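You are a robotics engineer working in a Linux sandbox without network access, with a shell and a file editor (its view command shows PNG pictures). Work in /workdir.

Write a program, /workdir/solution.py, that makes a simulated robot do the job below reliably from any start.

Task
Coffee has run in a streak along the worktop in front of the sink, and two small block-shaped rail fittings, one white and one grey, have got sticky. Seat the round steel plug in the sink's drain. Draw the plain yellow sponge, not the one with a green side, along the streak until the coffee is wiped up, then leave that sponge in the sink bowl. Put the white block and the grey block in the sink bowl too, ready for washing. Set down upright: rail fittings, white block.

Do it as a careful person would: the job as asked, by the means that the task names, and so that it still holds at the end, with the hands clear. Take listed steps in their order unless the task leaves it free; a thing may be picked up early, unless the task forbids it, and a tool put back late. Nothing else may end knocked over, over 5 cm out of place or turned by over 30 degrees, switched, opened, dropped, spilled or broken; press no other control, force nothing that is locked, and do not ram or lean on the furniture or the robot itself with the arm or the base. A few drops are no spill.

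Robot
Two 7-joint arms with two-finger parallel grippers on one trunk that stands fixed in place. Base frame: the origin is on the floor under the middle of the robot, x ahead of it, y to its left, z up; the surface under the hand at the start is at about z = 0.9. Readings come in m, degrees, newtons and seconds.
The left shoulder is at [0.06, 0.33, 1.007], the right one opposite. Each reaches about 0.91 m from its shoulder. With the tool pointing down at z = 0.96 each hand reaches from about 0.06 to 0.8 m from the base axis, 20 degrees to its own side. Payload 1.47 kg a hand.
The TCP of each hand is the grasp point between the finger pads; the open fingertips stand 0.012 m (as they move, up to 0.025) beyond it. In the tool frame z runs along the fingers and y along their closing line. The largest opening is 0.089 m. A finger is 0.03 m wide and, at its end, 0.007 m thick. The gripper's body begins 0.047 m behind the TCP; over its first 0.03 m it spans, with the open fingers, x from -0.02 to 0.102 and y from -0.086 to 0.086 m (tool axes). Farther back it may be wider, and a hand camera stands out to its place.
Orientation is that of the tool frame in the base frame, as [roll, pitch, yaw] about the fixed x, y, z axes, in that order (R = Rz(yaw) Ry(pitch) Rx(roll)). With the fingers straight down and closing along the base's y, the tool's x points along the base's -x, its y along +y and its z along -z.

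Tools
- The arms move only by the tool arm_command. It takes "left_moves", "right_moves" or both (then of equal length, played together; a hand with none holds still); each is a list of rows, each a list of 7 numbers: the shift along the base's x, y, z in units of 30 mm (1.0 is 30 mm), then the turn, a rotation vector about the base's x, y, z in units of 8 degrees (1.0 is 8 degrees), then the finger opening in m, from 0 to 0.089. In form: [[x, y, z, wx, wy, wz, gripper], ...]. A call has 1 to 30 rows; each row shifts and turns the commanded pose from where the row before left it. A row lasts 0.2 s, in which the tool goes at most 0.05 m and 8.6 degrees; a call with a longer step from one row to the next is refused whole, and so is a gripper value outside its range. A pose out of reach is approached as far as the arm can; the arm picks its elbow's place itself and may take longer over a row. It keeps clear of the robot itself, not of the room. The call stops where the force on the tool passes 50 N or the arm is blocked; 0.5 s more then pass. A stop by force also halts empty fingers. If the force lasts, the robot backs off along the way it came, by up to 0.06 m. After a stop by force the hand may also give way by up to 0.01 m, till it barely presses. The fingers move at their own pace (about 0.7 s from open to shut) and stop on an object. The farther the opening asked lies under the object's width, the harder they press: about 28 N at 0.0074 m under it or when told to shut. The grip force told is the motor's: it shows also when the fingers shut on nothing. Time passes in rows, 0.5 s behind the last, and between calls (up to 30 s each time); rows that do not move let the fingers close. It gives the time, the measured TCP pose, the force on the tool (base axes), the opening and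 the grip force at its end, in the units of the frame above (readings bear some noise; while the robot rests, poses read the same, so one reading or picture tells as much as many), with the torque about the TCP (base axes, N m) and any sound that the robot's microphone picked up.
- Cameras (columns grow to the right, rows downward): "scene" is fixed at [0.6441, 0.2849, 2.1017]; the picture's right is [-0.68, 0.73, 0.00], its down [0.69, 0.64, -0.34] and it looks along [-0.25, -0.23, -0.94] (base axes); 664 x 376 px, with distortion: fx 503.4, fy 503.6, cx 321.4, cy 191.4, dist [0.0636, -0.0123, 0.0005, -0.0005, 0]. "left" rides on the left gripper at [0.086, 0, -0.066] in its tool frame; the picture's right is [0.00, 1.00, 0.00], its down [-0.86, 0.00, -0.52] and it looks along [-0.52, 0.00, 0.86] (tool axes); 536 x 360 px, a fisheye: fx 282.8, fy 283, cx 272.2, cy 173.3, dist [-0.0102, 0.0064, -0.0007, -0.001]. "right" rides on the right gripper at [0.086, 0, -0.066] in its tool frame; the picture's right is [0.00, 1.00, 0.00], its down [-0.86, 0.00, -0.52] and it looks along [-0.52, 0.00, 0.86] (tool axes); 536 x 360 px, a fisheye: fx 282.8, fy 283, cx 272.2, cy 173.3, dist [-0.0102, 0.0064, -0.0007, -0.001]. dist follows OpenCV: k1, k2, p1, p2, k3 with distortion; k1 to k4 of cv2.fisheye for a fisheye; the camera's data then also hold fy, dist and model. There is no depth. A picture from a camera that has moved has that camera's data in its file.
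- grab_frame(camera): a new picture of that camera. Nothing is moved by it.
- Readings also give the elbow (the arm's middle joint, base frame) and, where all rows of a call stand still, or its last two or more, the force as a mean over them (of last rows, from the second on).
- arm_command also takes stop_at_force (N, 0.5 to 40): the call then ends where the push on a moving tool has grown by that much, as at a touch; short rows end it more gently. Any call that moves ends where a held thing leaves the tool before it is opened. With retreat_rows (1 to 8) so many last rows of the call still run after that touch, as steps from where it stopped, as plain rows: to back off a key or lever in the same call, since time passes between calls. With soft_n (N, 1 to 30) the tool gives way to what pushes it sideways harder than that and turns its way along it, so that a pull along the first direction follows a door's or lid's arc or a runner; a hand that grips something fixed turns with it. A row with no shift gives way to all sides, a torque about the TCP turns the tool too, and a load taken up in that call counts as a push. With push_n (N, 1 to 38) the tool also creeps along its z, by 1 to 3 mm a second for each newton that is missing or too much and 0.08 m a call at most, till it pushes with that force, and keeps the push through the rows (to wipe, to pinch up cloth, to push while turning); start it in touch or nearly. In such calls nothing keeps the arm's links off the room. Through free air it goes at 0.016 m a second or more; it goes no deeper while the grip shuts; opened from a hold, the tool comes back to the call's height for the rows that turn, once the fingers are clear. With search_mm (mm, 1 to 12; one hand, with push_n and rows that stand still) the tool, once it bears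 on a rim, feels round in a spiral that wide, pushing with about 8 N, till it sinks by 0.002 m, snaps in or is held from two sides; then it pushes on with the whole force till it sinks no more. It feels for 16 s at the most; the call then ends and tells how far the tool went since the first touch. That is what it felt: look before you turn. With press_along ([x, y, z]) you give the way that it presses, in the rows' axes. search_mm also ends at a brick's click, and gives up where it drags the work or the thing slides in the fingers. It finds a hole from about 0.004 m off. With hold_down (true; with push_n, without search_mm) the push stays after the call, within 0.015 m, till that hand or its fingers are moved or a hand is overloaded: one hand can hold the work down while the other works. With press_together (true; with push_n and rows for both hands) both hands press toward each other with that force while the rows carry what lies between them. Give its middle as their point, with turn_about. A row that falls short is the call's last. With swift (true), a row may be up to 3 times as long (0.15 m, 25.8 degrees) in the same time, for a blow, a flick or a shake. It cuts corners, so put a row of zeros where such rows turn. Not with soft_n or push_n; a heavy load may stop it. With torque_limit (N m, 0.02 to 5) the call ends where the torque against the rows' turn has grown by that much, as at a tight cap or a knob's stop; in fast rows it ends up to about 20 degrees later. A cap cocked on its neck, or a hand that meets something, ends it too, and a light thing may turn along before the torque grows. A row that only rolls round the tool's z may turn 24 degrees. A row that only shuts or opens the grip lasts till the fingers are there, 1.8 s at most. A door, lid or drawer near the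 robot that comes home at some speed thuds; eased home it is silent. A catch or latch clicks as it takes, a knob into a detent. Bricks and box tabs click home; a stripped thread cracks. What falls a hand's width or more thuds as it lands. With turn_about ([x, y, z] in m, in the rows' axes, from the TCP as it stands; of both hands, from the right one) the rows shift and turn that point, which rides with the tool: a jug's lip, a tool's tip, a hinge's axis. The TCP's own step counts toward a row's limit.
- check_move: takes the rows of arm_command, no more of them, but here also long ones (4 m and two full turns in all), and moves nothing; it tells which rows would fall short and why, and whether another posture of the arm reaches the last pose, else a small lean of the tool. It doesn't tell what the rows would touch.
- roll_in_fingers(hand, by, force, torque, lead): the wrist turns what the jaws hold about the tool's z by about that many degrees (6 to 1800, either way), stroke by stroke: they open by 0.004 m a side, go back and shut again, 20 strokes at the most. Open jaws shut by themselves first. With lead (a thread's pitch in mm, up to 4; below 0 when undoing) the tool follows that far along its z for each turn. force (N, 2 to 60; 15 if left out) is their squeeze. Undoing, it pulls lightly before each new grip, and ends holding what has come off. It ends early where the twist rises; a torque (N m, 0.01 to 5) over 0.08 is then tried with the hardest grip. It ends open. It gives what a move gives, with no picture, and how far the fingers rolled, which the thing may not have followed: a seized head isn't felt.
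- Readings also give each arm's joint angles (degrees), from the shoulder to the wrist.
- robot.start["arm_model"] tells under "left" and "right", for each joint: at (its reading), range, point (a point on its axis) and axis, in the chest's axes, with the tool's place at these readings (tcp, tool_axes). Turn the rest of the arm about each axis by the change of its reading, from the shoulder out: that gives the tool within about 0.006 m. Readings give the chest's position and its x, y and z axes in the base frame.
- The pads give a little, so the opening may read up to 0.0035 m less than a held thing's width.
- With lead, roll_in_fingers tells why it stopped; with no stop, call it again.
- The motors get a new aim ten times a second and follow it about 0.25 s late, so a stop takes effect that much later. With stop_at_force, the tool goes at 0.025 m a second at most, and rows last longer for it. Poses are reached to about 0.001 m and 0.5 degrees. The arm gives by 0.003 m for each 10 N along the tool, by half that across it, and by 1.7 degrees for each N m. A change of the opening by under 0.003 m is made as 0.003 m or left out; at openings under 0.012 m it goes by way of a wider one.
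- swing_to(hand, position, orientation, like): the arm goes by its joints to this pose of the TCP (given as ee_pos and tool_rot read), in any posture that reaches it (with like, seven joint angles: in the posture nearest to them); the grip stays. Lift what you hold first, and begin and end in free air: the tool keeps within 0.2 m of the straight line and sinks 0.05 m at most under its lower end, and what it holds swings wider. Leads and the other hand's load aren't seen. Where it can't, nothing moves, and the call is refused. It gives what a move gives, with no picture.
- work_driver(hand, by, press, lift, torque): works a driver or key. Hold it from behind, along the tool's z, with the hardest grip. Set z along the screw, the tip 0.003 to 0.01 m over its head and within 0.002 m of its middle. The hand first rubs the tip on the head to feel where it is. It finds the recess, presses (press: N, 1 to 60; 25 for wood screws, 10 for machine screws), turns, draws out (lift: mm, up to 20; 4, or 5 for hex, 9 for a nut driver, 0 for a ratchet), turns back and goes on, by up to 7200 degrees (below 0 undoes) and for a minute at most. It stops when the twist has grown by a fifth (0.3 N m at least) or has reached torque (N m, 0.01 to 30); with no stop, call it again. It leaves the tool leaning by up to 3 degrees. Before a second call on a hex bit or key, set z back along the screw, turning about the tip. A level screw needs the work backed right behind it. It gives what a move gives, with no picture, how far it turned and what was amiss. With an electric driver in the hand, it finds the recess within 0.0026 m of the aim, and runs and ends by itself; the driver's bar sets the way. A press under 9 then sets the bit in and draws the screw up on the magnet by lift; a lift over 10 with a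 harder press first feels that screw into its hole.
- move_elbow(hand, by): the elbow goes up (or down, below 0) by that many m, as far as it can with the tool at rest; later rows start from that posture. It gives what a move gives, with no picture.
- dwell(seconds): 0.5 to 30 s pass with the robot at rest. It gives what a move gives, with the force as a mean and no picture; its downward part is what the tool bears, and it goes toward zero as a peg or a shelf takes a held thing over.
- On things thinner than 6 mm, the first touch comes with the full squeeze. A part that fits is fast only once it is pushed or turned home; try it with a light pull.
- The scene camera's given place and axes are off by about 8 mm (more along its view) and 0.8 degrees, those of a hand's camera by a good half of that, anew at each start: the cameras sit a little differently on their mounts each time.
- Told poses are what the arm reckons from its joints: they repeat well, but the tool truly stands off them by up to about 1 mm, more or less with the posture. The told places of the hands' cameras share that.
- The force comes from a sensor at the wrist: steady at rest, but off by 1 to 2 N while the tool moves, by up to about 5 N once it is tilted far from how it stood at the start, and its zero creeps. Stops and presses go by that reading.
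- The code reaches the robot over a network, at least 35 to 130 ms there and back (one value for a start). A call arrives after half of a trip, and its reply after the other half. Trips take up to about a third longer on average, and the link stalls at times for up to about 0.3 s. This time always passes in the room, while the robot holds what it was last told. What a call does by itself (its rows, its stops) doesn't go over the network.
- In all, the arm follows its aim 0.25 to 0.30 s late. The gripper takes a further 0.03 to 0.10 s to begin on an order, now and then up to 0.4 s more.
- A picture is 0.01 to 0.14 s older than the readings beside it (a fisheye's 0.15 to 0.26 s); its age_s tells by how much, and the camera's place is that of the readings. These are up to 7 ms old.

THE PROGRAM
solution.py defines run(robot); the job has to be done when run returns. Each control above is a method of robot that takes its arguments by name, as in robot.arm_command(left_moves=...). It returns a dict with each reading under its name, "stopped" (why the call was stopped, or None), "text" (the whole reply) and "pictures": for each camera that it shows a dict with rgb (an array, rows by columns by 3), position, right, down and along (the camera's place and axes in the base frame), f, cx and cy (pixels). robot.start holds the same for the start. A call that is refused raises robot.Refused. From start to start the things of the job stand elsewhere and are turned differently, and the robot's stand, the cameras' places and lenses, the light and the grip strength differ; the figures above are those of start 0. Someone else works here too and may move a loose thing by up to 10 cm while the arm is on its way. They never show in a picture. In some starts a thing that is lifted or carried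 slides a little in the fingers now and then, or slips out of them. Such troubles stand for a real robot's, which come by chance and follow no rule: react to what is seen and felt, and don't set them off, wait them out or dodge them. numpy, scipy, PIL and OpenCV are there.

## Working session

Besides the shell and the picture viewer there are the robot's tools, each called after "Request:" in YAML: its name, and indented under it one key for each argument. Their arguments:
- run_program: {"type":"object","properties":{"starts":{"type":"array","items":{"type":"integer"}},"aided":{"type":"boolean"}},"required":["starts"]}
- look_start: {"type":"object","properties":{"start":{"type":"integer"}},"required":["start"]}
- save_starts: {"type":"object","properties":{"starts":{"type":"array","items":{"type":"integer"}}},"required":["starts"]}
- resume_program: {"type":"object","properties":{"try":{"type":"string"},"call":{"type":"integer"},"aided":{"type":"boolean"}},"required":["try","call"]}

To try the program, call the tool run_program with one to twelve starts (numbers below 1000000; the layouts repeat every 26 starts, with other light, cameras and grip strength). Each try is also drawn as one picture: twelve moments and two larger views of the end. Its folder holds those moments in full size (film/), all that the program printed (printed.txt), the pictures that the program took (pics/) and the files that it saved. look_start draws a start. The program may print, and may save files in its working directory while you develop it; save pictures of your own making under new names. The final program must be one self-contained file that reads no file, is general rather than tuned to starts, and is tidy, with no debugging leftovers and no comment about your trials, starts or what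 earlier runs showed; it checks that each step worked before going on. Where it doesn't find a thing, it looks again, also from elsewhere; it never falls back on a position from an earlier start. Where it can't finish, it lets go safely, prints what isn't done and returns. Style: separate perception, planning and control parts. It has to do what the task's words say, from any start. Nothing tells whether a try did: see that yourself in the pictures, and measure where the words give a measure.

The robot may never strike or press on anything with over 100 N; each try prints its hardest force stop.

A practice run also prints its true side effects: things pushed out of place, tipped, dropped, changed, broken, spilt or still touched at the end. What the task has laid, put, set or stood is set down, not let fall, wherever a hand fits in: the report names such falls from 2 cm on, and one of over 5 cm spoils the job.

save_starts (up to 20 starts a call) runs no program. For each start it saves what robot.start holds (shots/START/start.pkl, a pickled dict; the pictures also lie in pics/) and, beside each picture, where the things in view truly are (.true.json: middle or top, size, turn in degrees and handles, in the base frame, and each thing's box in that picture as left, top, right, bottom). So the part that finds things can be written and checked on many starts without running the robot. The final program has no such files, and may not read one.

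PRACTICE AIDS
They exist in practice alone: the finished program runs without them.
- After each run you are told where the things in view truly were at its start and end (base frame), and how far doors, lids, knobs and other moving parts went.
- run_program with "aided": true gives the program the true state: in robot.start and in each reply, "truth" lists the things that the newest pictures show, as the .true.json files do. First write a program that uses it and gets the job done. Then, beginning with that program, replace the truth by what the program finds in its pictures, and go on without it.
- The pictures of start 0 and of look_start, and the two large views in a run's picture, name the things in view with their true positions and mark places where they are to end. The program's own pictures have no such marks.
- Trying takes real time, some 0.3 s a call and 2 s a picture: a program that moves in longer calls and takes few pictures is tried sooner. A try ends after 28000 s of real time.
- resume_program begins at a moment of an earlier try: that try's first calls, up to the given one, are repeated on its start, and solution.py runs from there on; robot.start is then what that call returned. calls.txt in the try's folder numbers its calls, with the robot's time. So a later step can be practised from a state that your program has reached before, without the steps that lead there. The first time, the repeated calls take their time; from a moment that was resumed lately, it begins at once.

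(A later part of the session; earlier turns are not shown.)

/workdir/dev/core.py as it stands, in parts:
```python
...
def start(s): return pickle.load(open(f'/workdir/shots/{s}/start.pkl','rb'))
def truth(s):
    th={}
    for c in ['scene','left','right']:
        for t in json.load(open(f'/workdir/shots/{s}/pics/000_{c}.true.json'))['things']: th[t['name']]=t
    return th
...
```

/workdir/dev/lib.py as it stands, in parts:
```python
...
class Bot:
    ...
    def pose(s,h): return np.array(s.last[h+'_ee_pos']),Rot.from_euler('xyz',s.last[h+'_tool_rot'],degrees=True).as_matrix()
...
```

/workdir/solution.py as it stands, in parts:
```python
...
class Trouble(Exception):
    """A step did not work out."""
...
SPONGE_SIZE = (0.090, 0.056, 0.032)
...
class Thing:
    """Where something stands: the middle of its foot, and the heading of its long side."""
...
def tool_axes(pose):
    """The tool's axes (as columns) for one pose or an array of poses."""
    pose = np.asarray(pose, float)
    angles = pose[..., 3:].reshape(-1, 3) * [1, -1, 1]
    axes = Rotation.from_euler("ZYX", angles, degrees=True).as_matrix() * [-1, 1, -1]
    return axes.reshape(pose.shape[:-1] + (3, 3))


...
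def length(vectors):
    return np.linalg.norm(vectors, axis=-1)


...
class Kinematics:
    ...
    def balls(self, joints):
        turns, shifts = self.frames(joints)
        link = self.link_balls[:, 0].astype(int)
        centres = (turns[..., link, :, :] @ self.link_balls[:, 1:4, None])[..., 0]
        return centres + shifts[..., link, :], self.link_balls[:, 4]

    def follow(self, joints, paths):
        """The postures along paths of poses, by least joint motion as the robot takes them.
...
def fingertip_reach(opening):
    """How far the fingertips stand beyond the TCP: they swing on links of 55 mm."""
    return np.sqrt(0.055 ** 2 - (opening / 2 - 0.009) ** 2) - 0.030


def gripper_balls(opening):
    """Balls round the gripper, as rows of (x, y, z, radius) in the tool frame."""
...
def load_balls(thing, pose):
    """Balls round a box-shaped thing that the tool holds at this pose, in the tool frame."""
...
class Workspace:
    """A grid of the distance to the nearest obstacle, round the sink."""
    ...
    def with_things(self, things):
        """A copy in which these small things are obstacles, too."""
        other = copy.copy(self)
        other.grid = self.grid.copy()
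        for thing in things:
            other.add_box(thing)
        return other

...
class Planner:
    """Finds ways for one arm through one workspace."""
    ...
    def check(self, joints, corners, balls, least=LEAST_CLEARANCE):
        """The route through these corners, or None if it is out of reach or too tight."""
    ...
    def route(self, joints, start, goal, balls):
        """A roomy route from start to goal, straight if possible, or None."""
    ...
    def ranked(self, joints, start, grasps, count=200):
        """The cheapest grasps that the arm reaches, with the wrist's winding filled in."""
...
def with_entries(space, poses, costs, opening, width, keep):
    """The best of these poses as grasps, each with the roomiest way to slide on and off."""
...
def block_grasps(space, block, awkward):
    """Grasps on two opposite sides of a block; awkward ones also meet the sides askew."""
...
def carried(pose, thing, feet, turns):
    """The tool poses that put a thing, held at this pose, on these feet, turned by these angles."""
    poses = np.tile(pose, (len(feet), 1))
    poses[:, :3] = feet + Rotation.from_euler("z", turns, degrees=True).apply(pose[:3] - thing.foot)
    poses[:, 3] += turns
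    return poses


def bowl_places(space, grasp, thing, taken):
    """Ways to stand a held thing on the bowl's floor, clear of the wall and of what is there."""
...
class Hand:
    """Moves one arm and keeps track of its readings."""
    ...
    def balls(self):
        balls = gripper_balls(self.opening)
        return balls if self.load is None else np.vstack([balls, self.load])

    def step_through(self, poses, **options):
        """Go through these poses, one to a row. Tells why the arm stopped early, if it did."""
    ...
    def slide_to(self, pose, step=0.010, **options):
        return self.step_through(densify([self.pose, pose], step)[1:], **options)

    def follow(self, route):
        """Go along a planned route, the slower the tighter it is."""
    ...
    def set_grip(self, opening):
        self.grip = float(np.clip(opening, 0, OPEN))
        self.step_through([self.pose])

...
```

View /workdir/dev/m1.png

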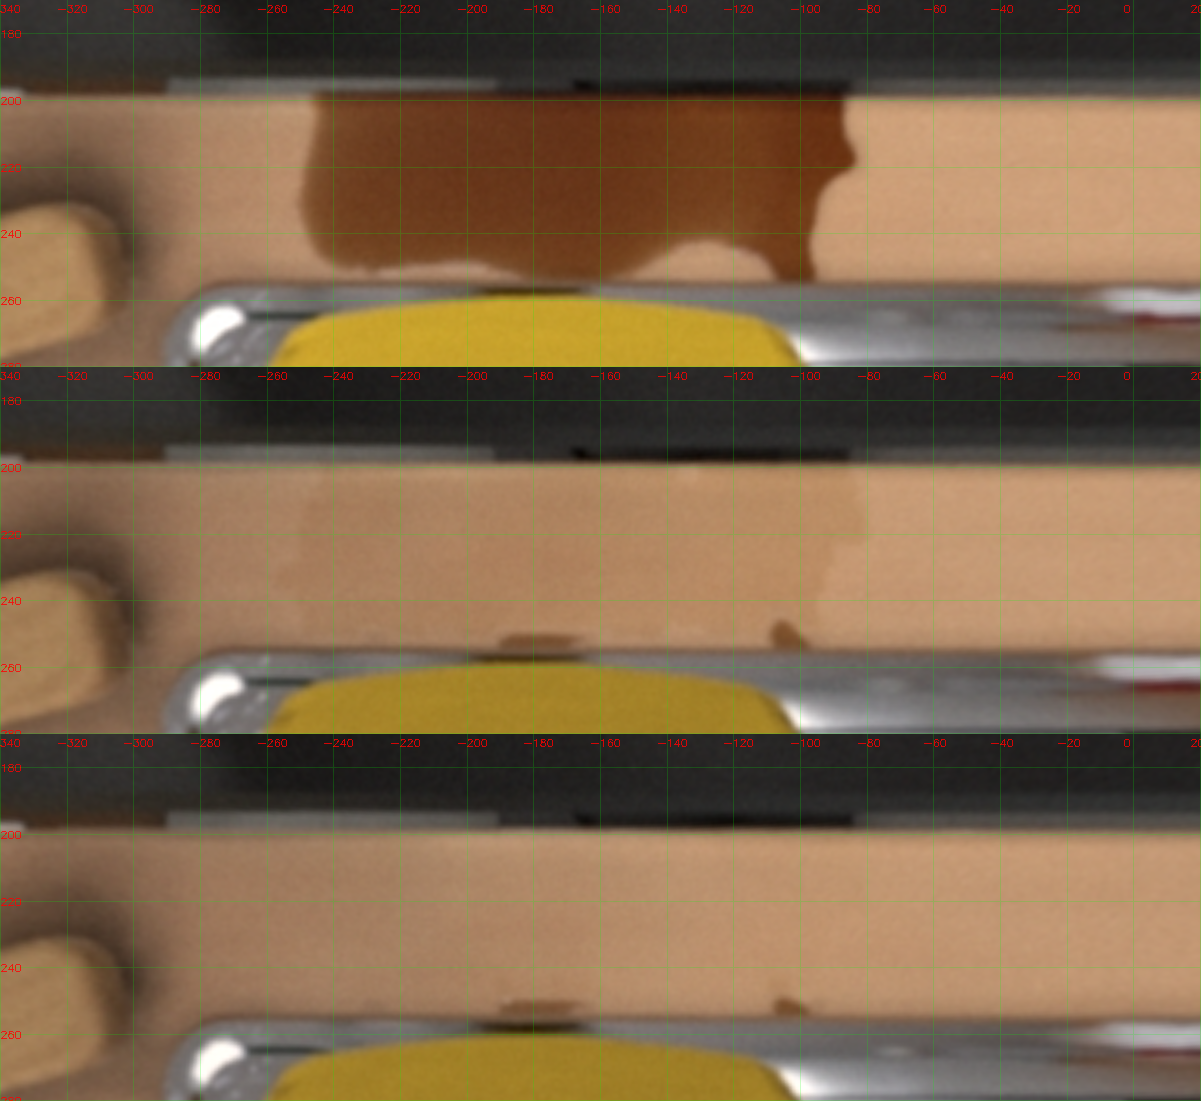

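View /workdir/dev/m2.png

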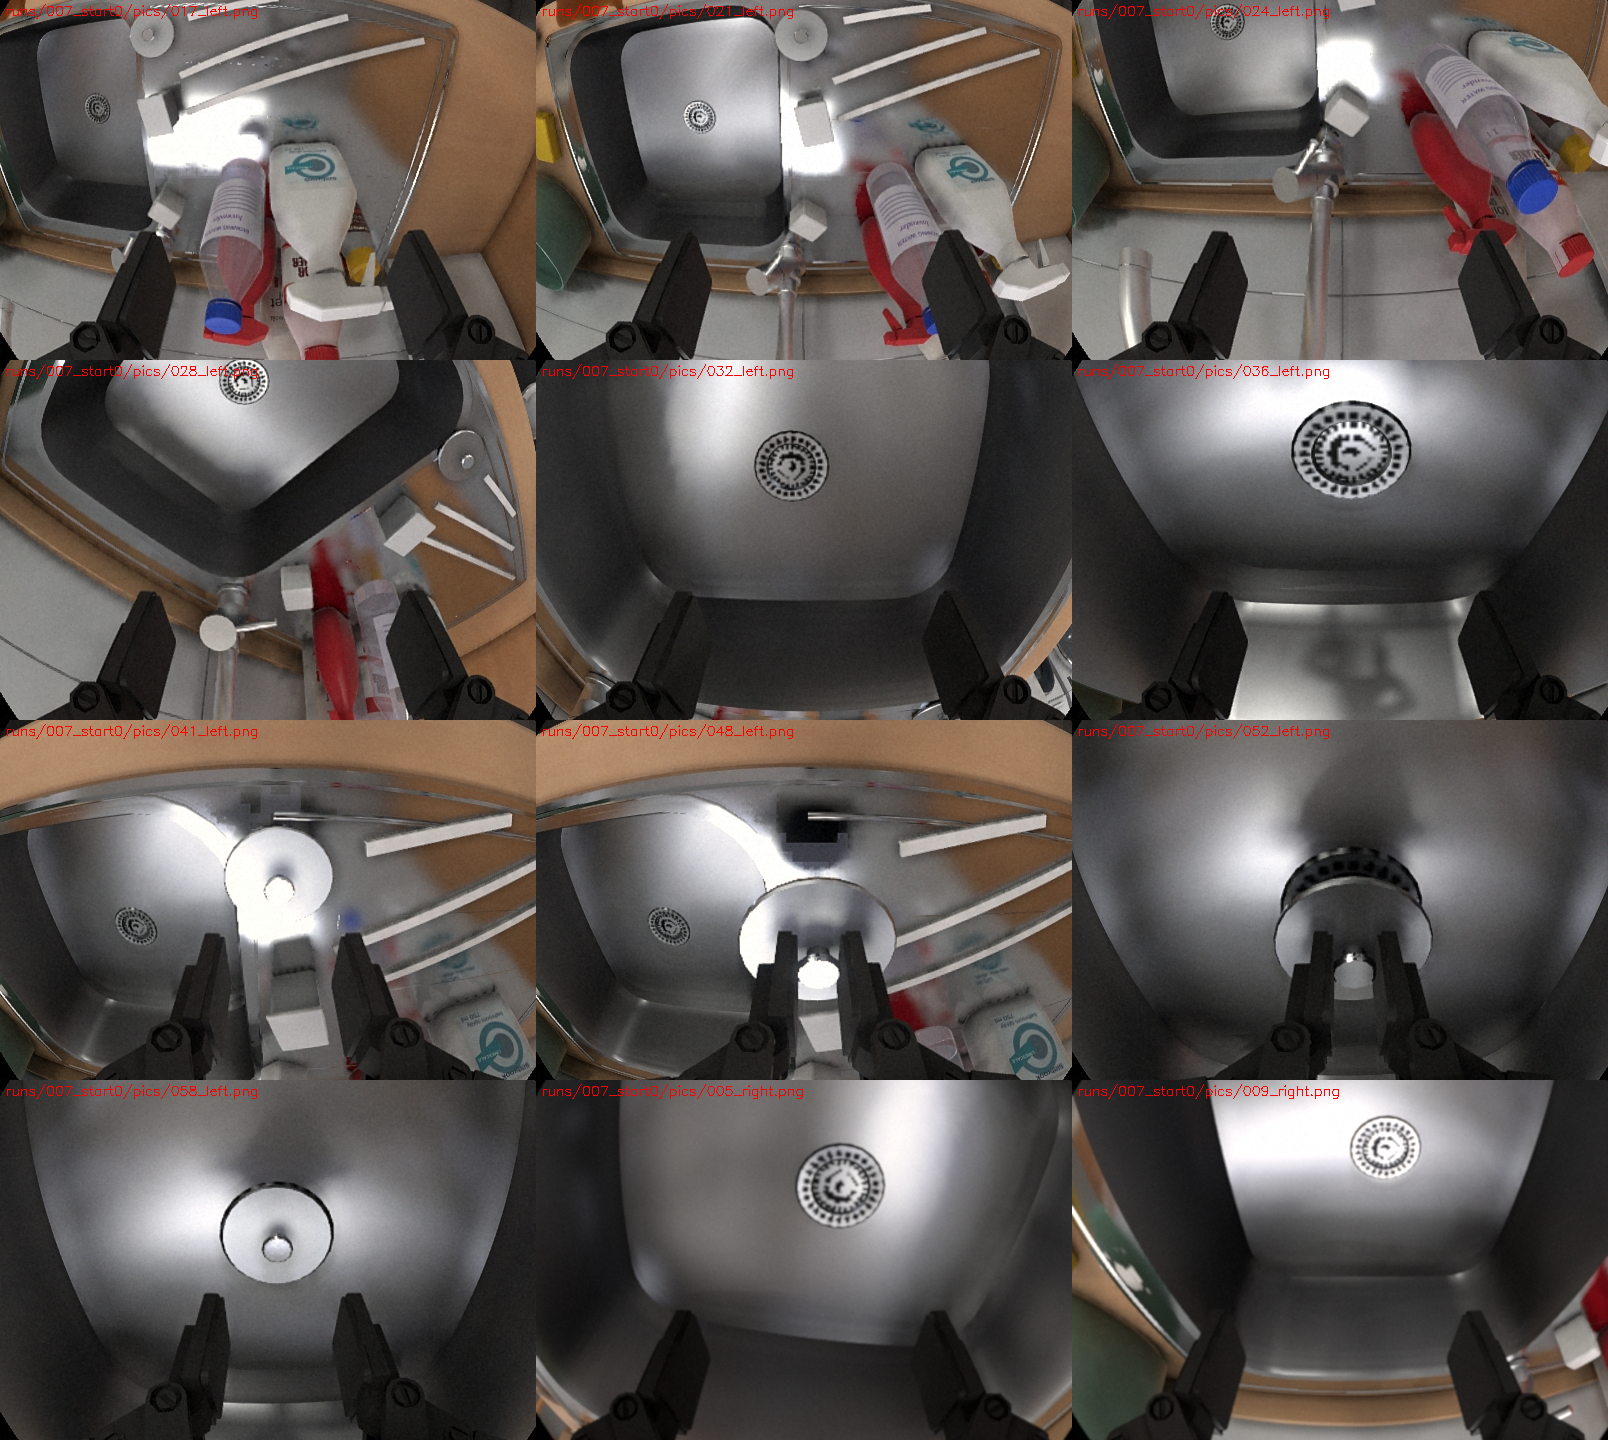

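```bash
cd /workdir; cat > dev/e2.py <<'E'

import pickle, traceback
LEFT_SURVEY=[(-0.10,0.40,0.47,5,0,0),(-0.19,0.24,0.42,5,0,0),(-0.08,0.20,0.46,0,0,0),(0.03,0.24,0.47,5,8,0),(-0.02,0.04,0.37,45,10,0),(-0.02,0,0.20,90,0,0),(0,0,0.11,0,20,0)]
RIGHT_SURVEY=[(-0.02,-0.02,0.15,-80,0,0),(-0.02,-0.04,0.22,0,15,0),(-0.10,-0.22,0.40,0,0,0),(-0.19,-0.12,0.36,0,-12,0)]
def true_standing(y0):
    T=lambda n,x,y,yaw=0,z=0.904:Thing(n,np.array([x,y+y0+0.001,z]),yaw)
    return [T('water bottle',.538,.344),T('red spray',.635,.358,-98),T('white spray',.5,.436,98),T('floor cleaner',.633,.454),T('toilet cleaner',.715,.42),T('washing tub',.63,-.38,0,0.9)]
LOG=[];DATA=[]
def log(*a): LOG.append(' '.join(str(x) for x in a))
class Spy:
    def __init__(s,r): s.r=r;s.start=r.start;s.truth={};s.note(r.start);s.t=0
    def note(s,rep):
        t=rep.get('truth',[])
        if isinstance(t,dict): t=t.get('things',sum([v if isinstance(v,list) else v['things'] for v in t.values()],[]))
        for x in t: s.truth[x['name']]=x
        s.now={x['name']:x for x in t}
    def __getattr__(s,n):
        def f(**k):
            rep=getattr(s.r,n)(**k);s.note(rep);s.t=rep.get('time',s.t)
            if rep['stopped'] and 'changed by as much' not in rep['stopped']: log('  STOP',s.t,rep['stopped'])
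            for l in rep['text'].split('\n'):
                if 'sound' in l or 'heard' in l: log('  SOUND',s.t,l)
            if n=='grab_frame': s.pic=rep['pictures'][k['camera']]
            return rep
        return f
def run(robot):
    try: job(Spy(robot))
    except Exception: log(traceback.format_exc()[-600:]);print('crash')
    open('log.txt','w').write('\n'.join(LOG)+'\n');pickle.dump(DATA,open('data.pkl','wb'))
def job(robot):
    T=robot.truth;last={}
    L,R=Hand(robot,'left'),Hand(robot,'right')
    for c,p in robot.start['pictures'].items():
        h={'left':L,'right':R}.get(c);DATA.append(dict(tag='start',cam=c,pic=p,tool=h and h.pose,opening=h and h.opening,truth=copy.deepcopy(T)))
    dr=np.array(T['sink drain']['top']);W=Workspace(dr,true_standing(dr[1]));D=np.r_[dr,0,0,0]
    def look(h,tag):
        if h: h.look()
        else: robot.grab_frame(camera='scene')
        DATA.append(dict(tag=tag,cam=h.name if h else 'scene',pic=robot.pic,tool=h and h.pose,opening=h and h.opening,truth=copy.deepcopy(T),seen=list(robot.now)))
        for n,t in T.items():
            if 'centre' not in t or 'strip' in n: continue
            c=np.array(t['centre'])
            if n in last and length(c-last[n])>0.003 and n!=held[0]: log('  MOVED',tag,robot.t,n,last[n],c,t.get('yaw'),t.get('tilt'))
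            last[n]=c
    held=[None]
    def go(h,goal,S=W):
        r=Planner(h.arm,S).route(h.joints,h.pose,np.array(goal,float),h.balls())
        if r is None: raise Trouble('no route %s -> %s'%(h.pose,goal))
        h.follow(r);d=np.degrees(abs(h.joints-r.joints)).max()
        if d>14: log('  joint diff %.0f'%d,np.round(np.degrees(h.joints)))
    def thing(n):
        t=T[n]
        if 'corners' in t:
            c=np.array(t['corners']);e=c[0]-c[1];return Thing(n,np.r_[t['centre'][:2],t['centre'][2]-.016],np.degrees(np.arctan2(e[1],e[0])),SPONGE_SIZE)
        return Thing(n,np.r_[t['centre'][:2],t['foot_top_z'][0]],t['yaw'],tuple(t['size']))
    def inhand(h,n):
        t=T[n];return np.round((np.array(t['centre'])-h.pose[:3])@tool_axes(h.pose)*1000),'tilt',t.get('tilt'),'op',h.opening
    def pick(h,n,S,gr,sq):
        for attempt in range(5):
            b=thing(n);P=Planner(h.arm,S);P2=Planner(h.arm,S.with_things([b]));G=P.ranked(h.joints,h.pose,gr(S,b))
            for g in G[:8]:
                r=P2.route(h.joints,h.pose,g.entry,gripper_balls(g.opening))
                if r and P.check(r.joints,[g.entry,g.pose],gripper_balls(g.opening)): break
            else: raise Trouble('no grasp')
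            log(n,np.round(g.pose,3),round(g.cost,1),'clr %.3f'%r.clearance.min())
            h.set_grip(g.opening);h.follow(r);look(h,'entry '+n)
            if length(thing(n).foot-b.foot)>0.004: continue
            st=h.slide_to(g.pose,stop_at_force=8);look(h,'at '+n)
            if st or length(thing(n).foot-b.foot)>0.004: log('  blocked/moved',st,h.force);h.slide_to(g.entry);look(h,'entry '+n);continue
            h.set_grip(sq);log('  closed',h.opening,h.force,h.reply[h.name+'_finger_force']);held[0]=n
            h.load=load_balls(b,g.pose);st=h.slide_to(g.pose+[0,0,.008,0,0,0]) or h.slide_to(g.entry)
            if st: raise Trouble(st)
            look(h,'lifted '+n);log('  lifted',*inhand(h,n))
            return b,g
    def put(h,b,g,pl,S,press=0):
        go(h,pl.pose+[0,0,.025,0,0,0],S);look(h,'above '+b.name);log('  above',*inhand(h,b.name))
        h.slide_to(pl.pose-[0,0,.008,0,0,0],step=0.003,stop_at_force=4);log('  touch dz %.4f'%(h.pose[2]-pl.pose[2]),h.force)
        if press: h.step_through([h.pose]*8,push_n=press);log('  press dz %.4f'%(h.pose[2]-pl.pose[2]),h.force)
        h.set_grip(g.opening);h.load=None;h.slide_to(pl.entry);look(h,'put '+b.name);held[0]=None;log('  put',T[b.name]['centre'],T[b.name].get('tilt'))
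        return thing(b.name)
    def retry(h,n,f):
        for k in range(3):
            try: return f()
            except Trouble as e:
                log('  TROUBLE',robot.t,e,'pose',np.round(h.pose,3),'op',h.opening);look(h,'dropped '+n);log('  now',T[n]);held[0]=None
                h.load=None;h.set_grip(0.06);h.slide_to(h.pose+[0,0,.02,0,0,0])
                go(h,D+(LEFT_SURVEY[2] if h is L else RIGHT_SURVEY[2]));look(h,'again '+n);log('  now',T[n])
        raise Trouble('gave up')
    parkL,parkR=[.3,.4,1.22,10,0,0],[.3,-.45,1.17,-10,0,0]
    go(L,parkL)
    for i,v in enumerate(RIGHT_SURVEY): go(R,D+v);look(R,'R%d'%i)
    go(R,parkR);look(None,'scene')
    for i,v in enumerate(LEFT_SURVEY): go(L,D+v);look(L,'L%d'%i)
    B=('rail bracket','rail end block');S=W.with_things([thing(n) for n in B])
    def do_plug():
        b,g=pick(L,'sink plug',S,knob_grasps,0)
        turns=np.arange(-180,180,15.);poses=carried(g.pose,b,np.tile(dr,(len(turns),1)),turns)
        pl=Planner(L.arm,S).ranked(L.joints,L.pose,with_entries(S,poses,0*turns,g.opening,g.width,24))[0]
        return put(L,b,g,pl,S,20)
    plug=retry(L,'sink plug',do_plug);go(L,parkL,S)
    def sponge_grasps(S,b):
        poses=np.array([[*b.foot[:2],b.foot[2]+0.010+fingertip_reach(0.045),b.yaw+k,0,0] for k in(0,180)])
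        return with_entries(S,poses,np.zeros(2),0.08,0.045,2)
    def do_sponge():
        b,g=pick(R,'yellow sponge',S,sponge_grasps,0.040)
        def over(x,y): return carried(g.pose,b,np.array([[dr[0]-x,y,.9]]),np.array([-90-g.pose[3]]))[0]
        lookp=[0.30,dr[1]-0.13,1.08,0,-15,0]
        for x in (0.263,0.259,0.256):
            a,e=over(x,dr[1]-0.175),over(x,dr[1]-0.04)
            go(R,a+[0,0,.03,0,0,0]);R.slide_to(a-[0,0,.01,0,0,0],step=0.003,stop_at_force=3);z=R.pose[2]
            e[2]=R.pose[2];st=R.slide_to(e,step=0.012,push_n=7);log('  wiped dz %.4f %.4f'%(z-a[2],R.pose[2]-a[2]),R.force,R.opening)
            if st: raise Trouble(st)
            R.slide_to(R.pose+[0,0,.05,0,0,0]);go(R,lookp);look(R,'wiped');log('  ',*inhand(R,b.name))
        pl=Planner(R.arm,S).ranked(R.joints,R.pose,[replace(x,cost=x.cost+20*(x.pose[1]-dr[1])) for x in bowl_places(S,g,b,[plug])])[0]
        return put(R,b,g,pl,S)
    taken=[plug,retry(R,'yellow sponge',do_sponge)];go(R,parkR)
    for i,n in enumerate(B):
        S=W.with_things(taken+[thing(m) for m in B[i+1:]]);go(L,D+LEFT_SURVEY[2],S.with_things([thing(n)]));look(L,'before '+n)
        def do_block():
            b,g=pick(L,n,S,lambda S,b:block_grasps(S,b,True),0.025)
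            pl=Planner(L.arm,S).ranked(L.joints,L.pose,bowl_places(S,g,b,taken))[0]
            return put(L,b,g,pl,S)
        taken.append(retry(L,n,do_block))
    for i,v in enumerate([(-0.07,0.03,0.22,0,0,0),(-0.08,-0.04,0.30,30,0,0)]): go(L,D+v,W.with_things(taken));look(L,'end%d'%i)
E
cat src/*.py dev/e2.py > solution.py
```

```text
(no output)
```

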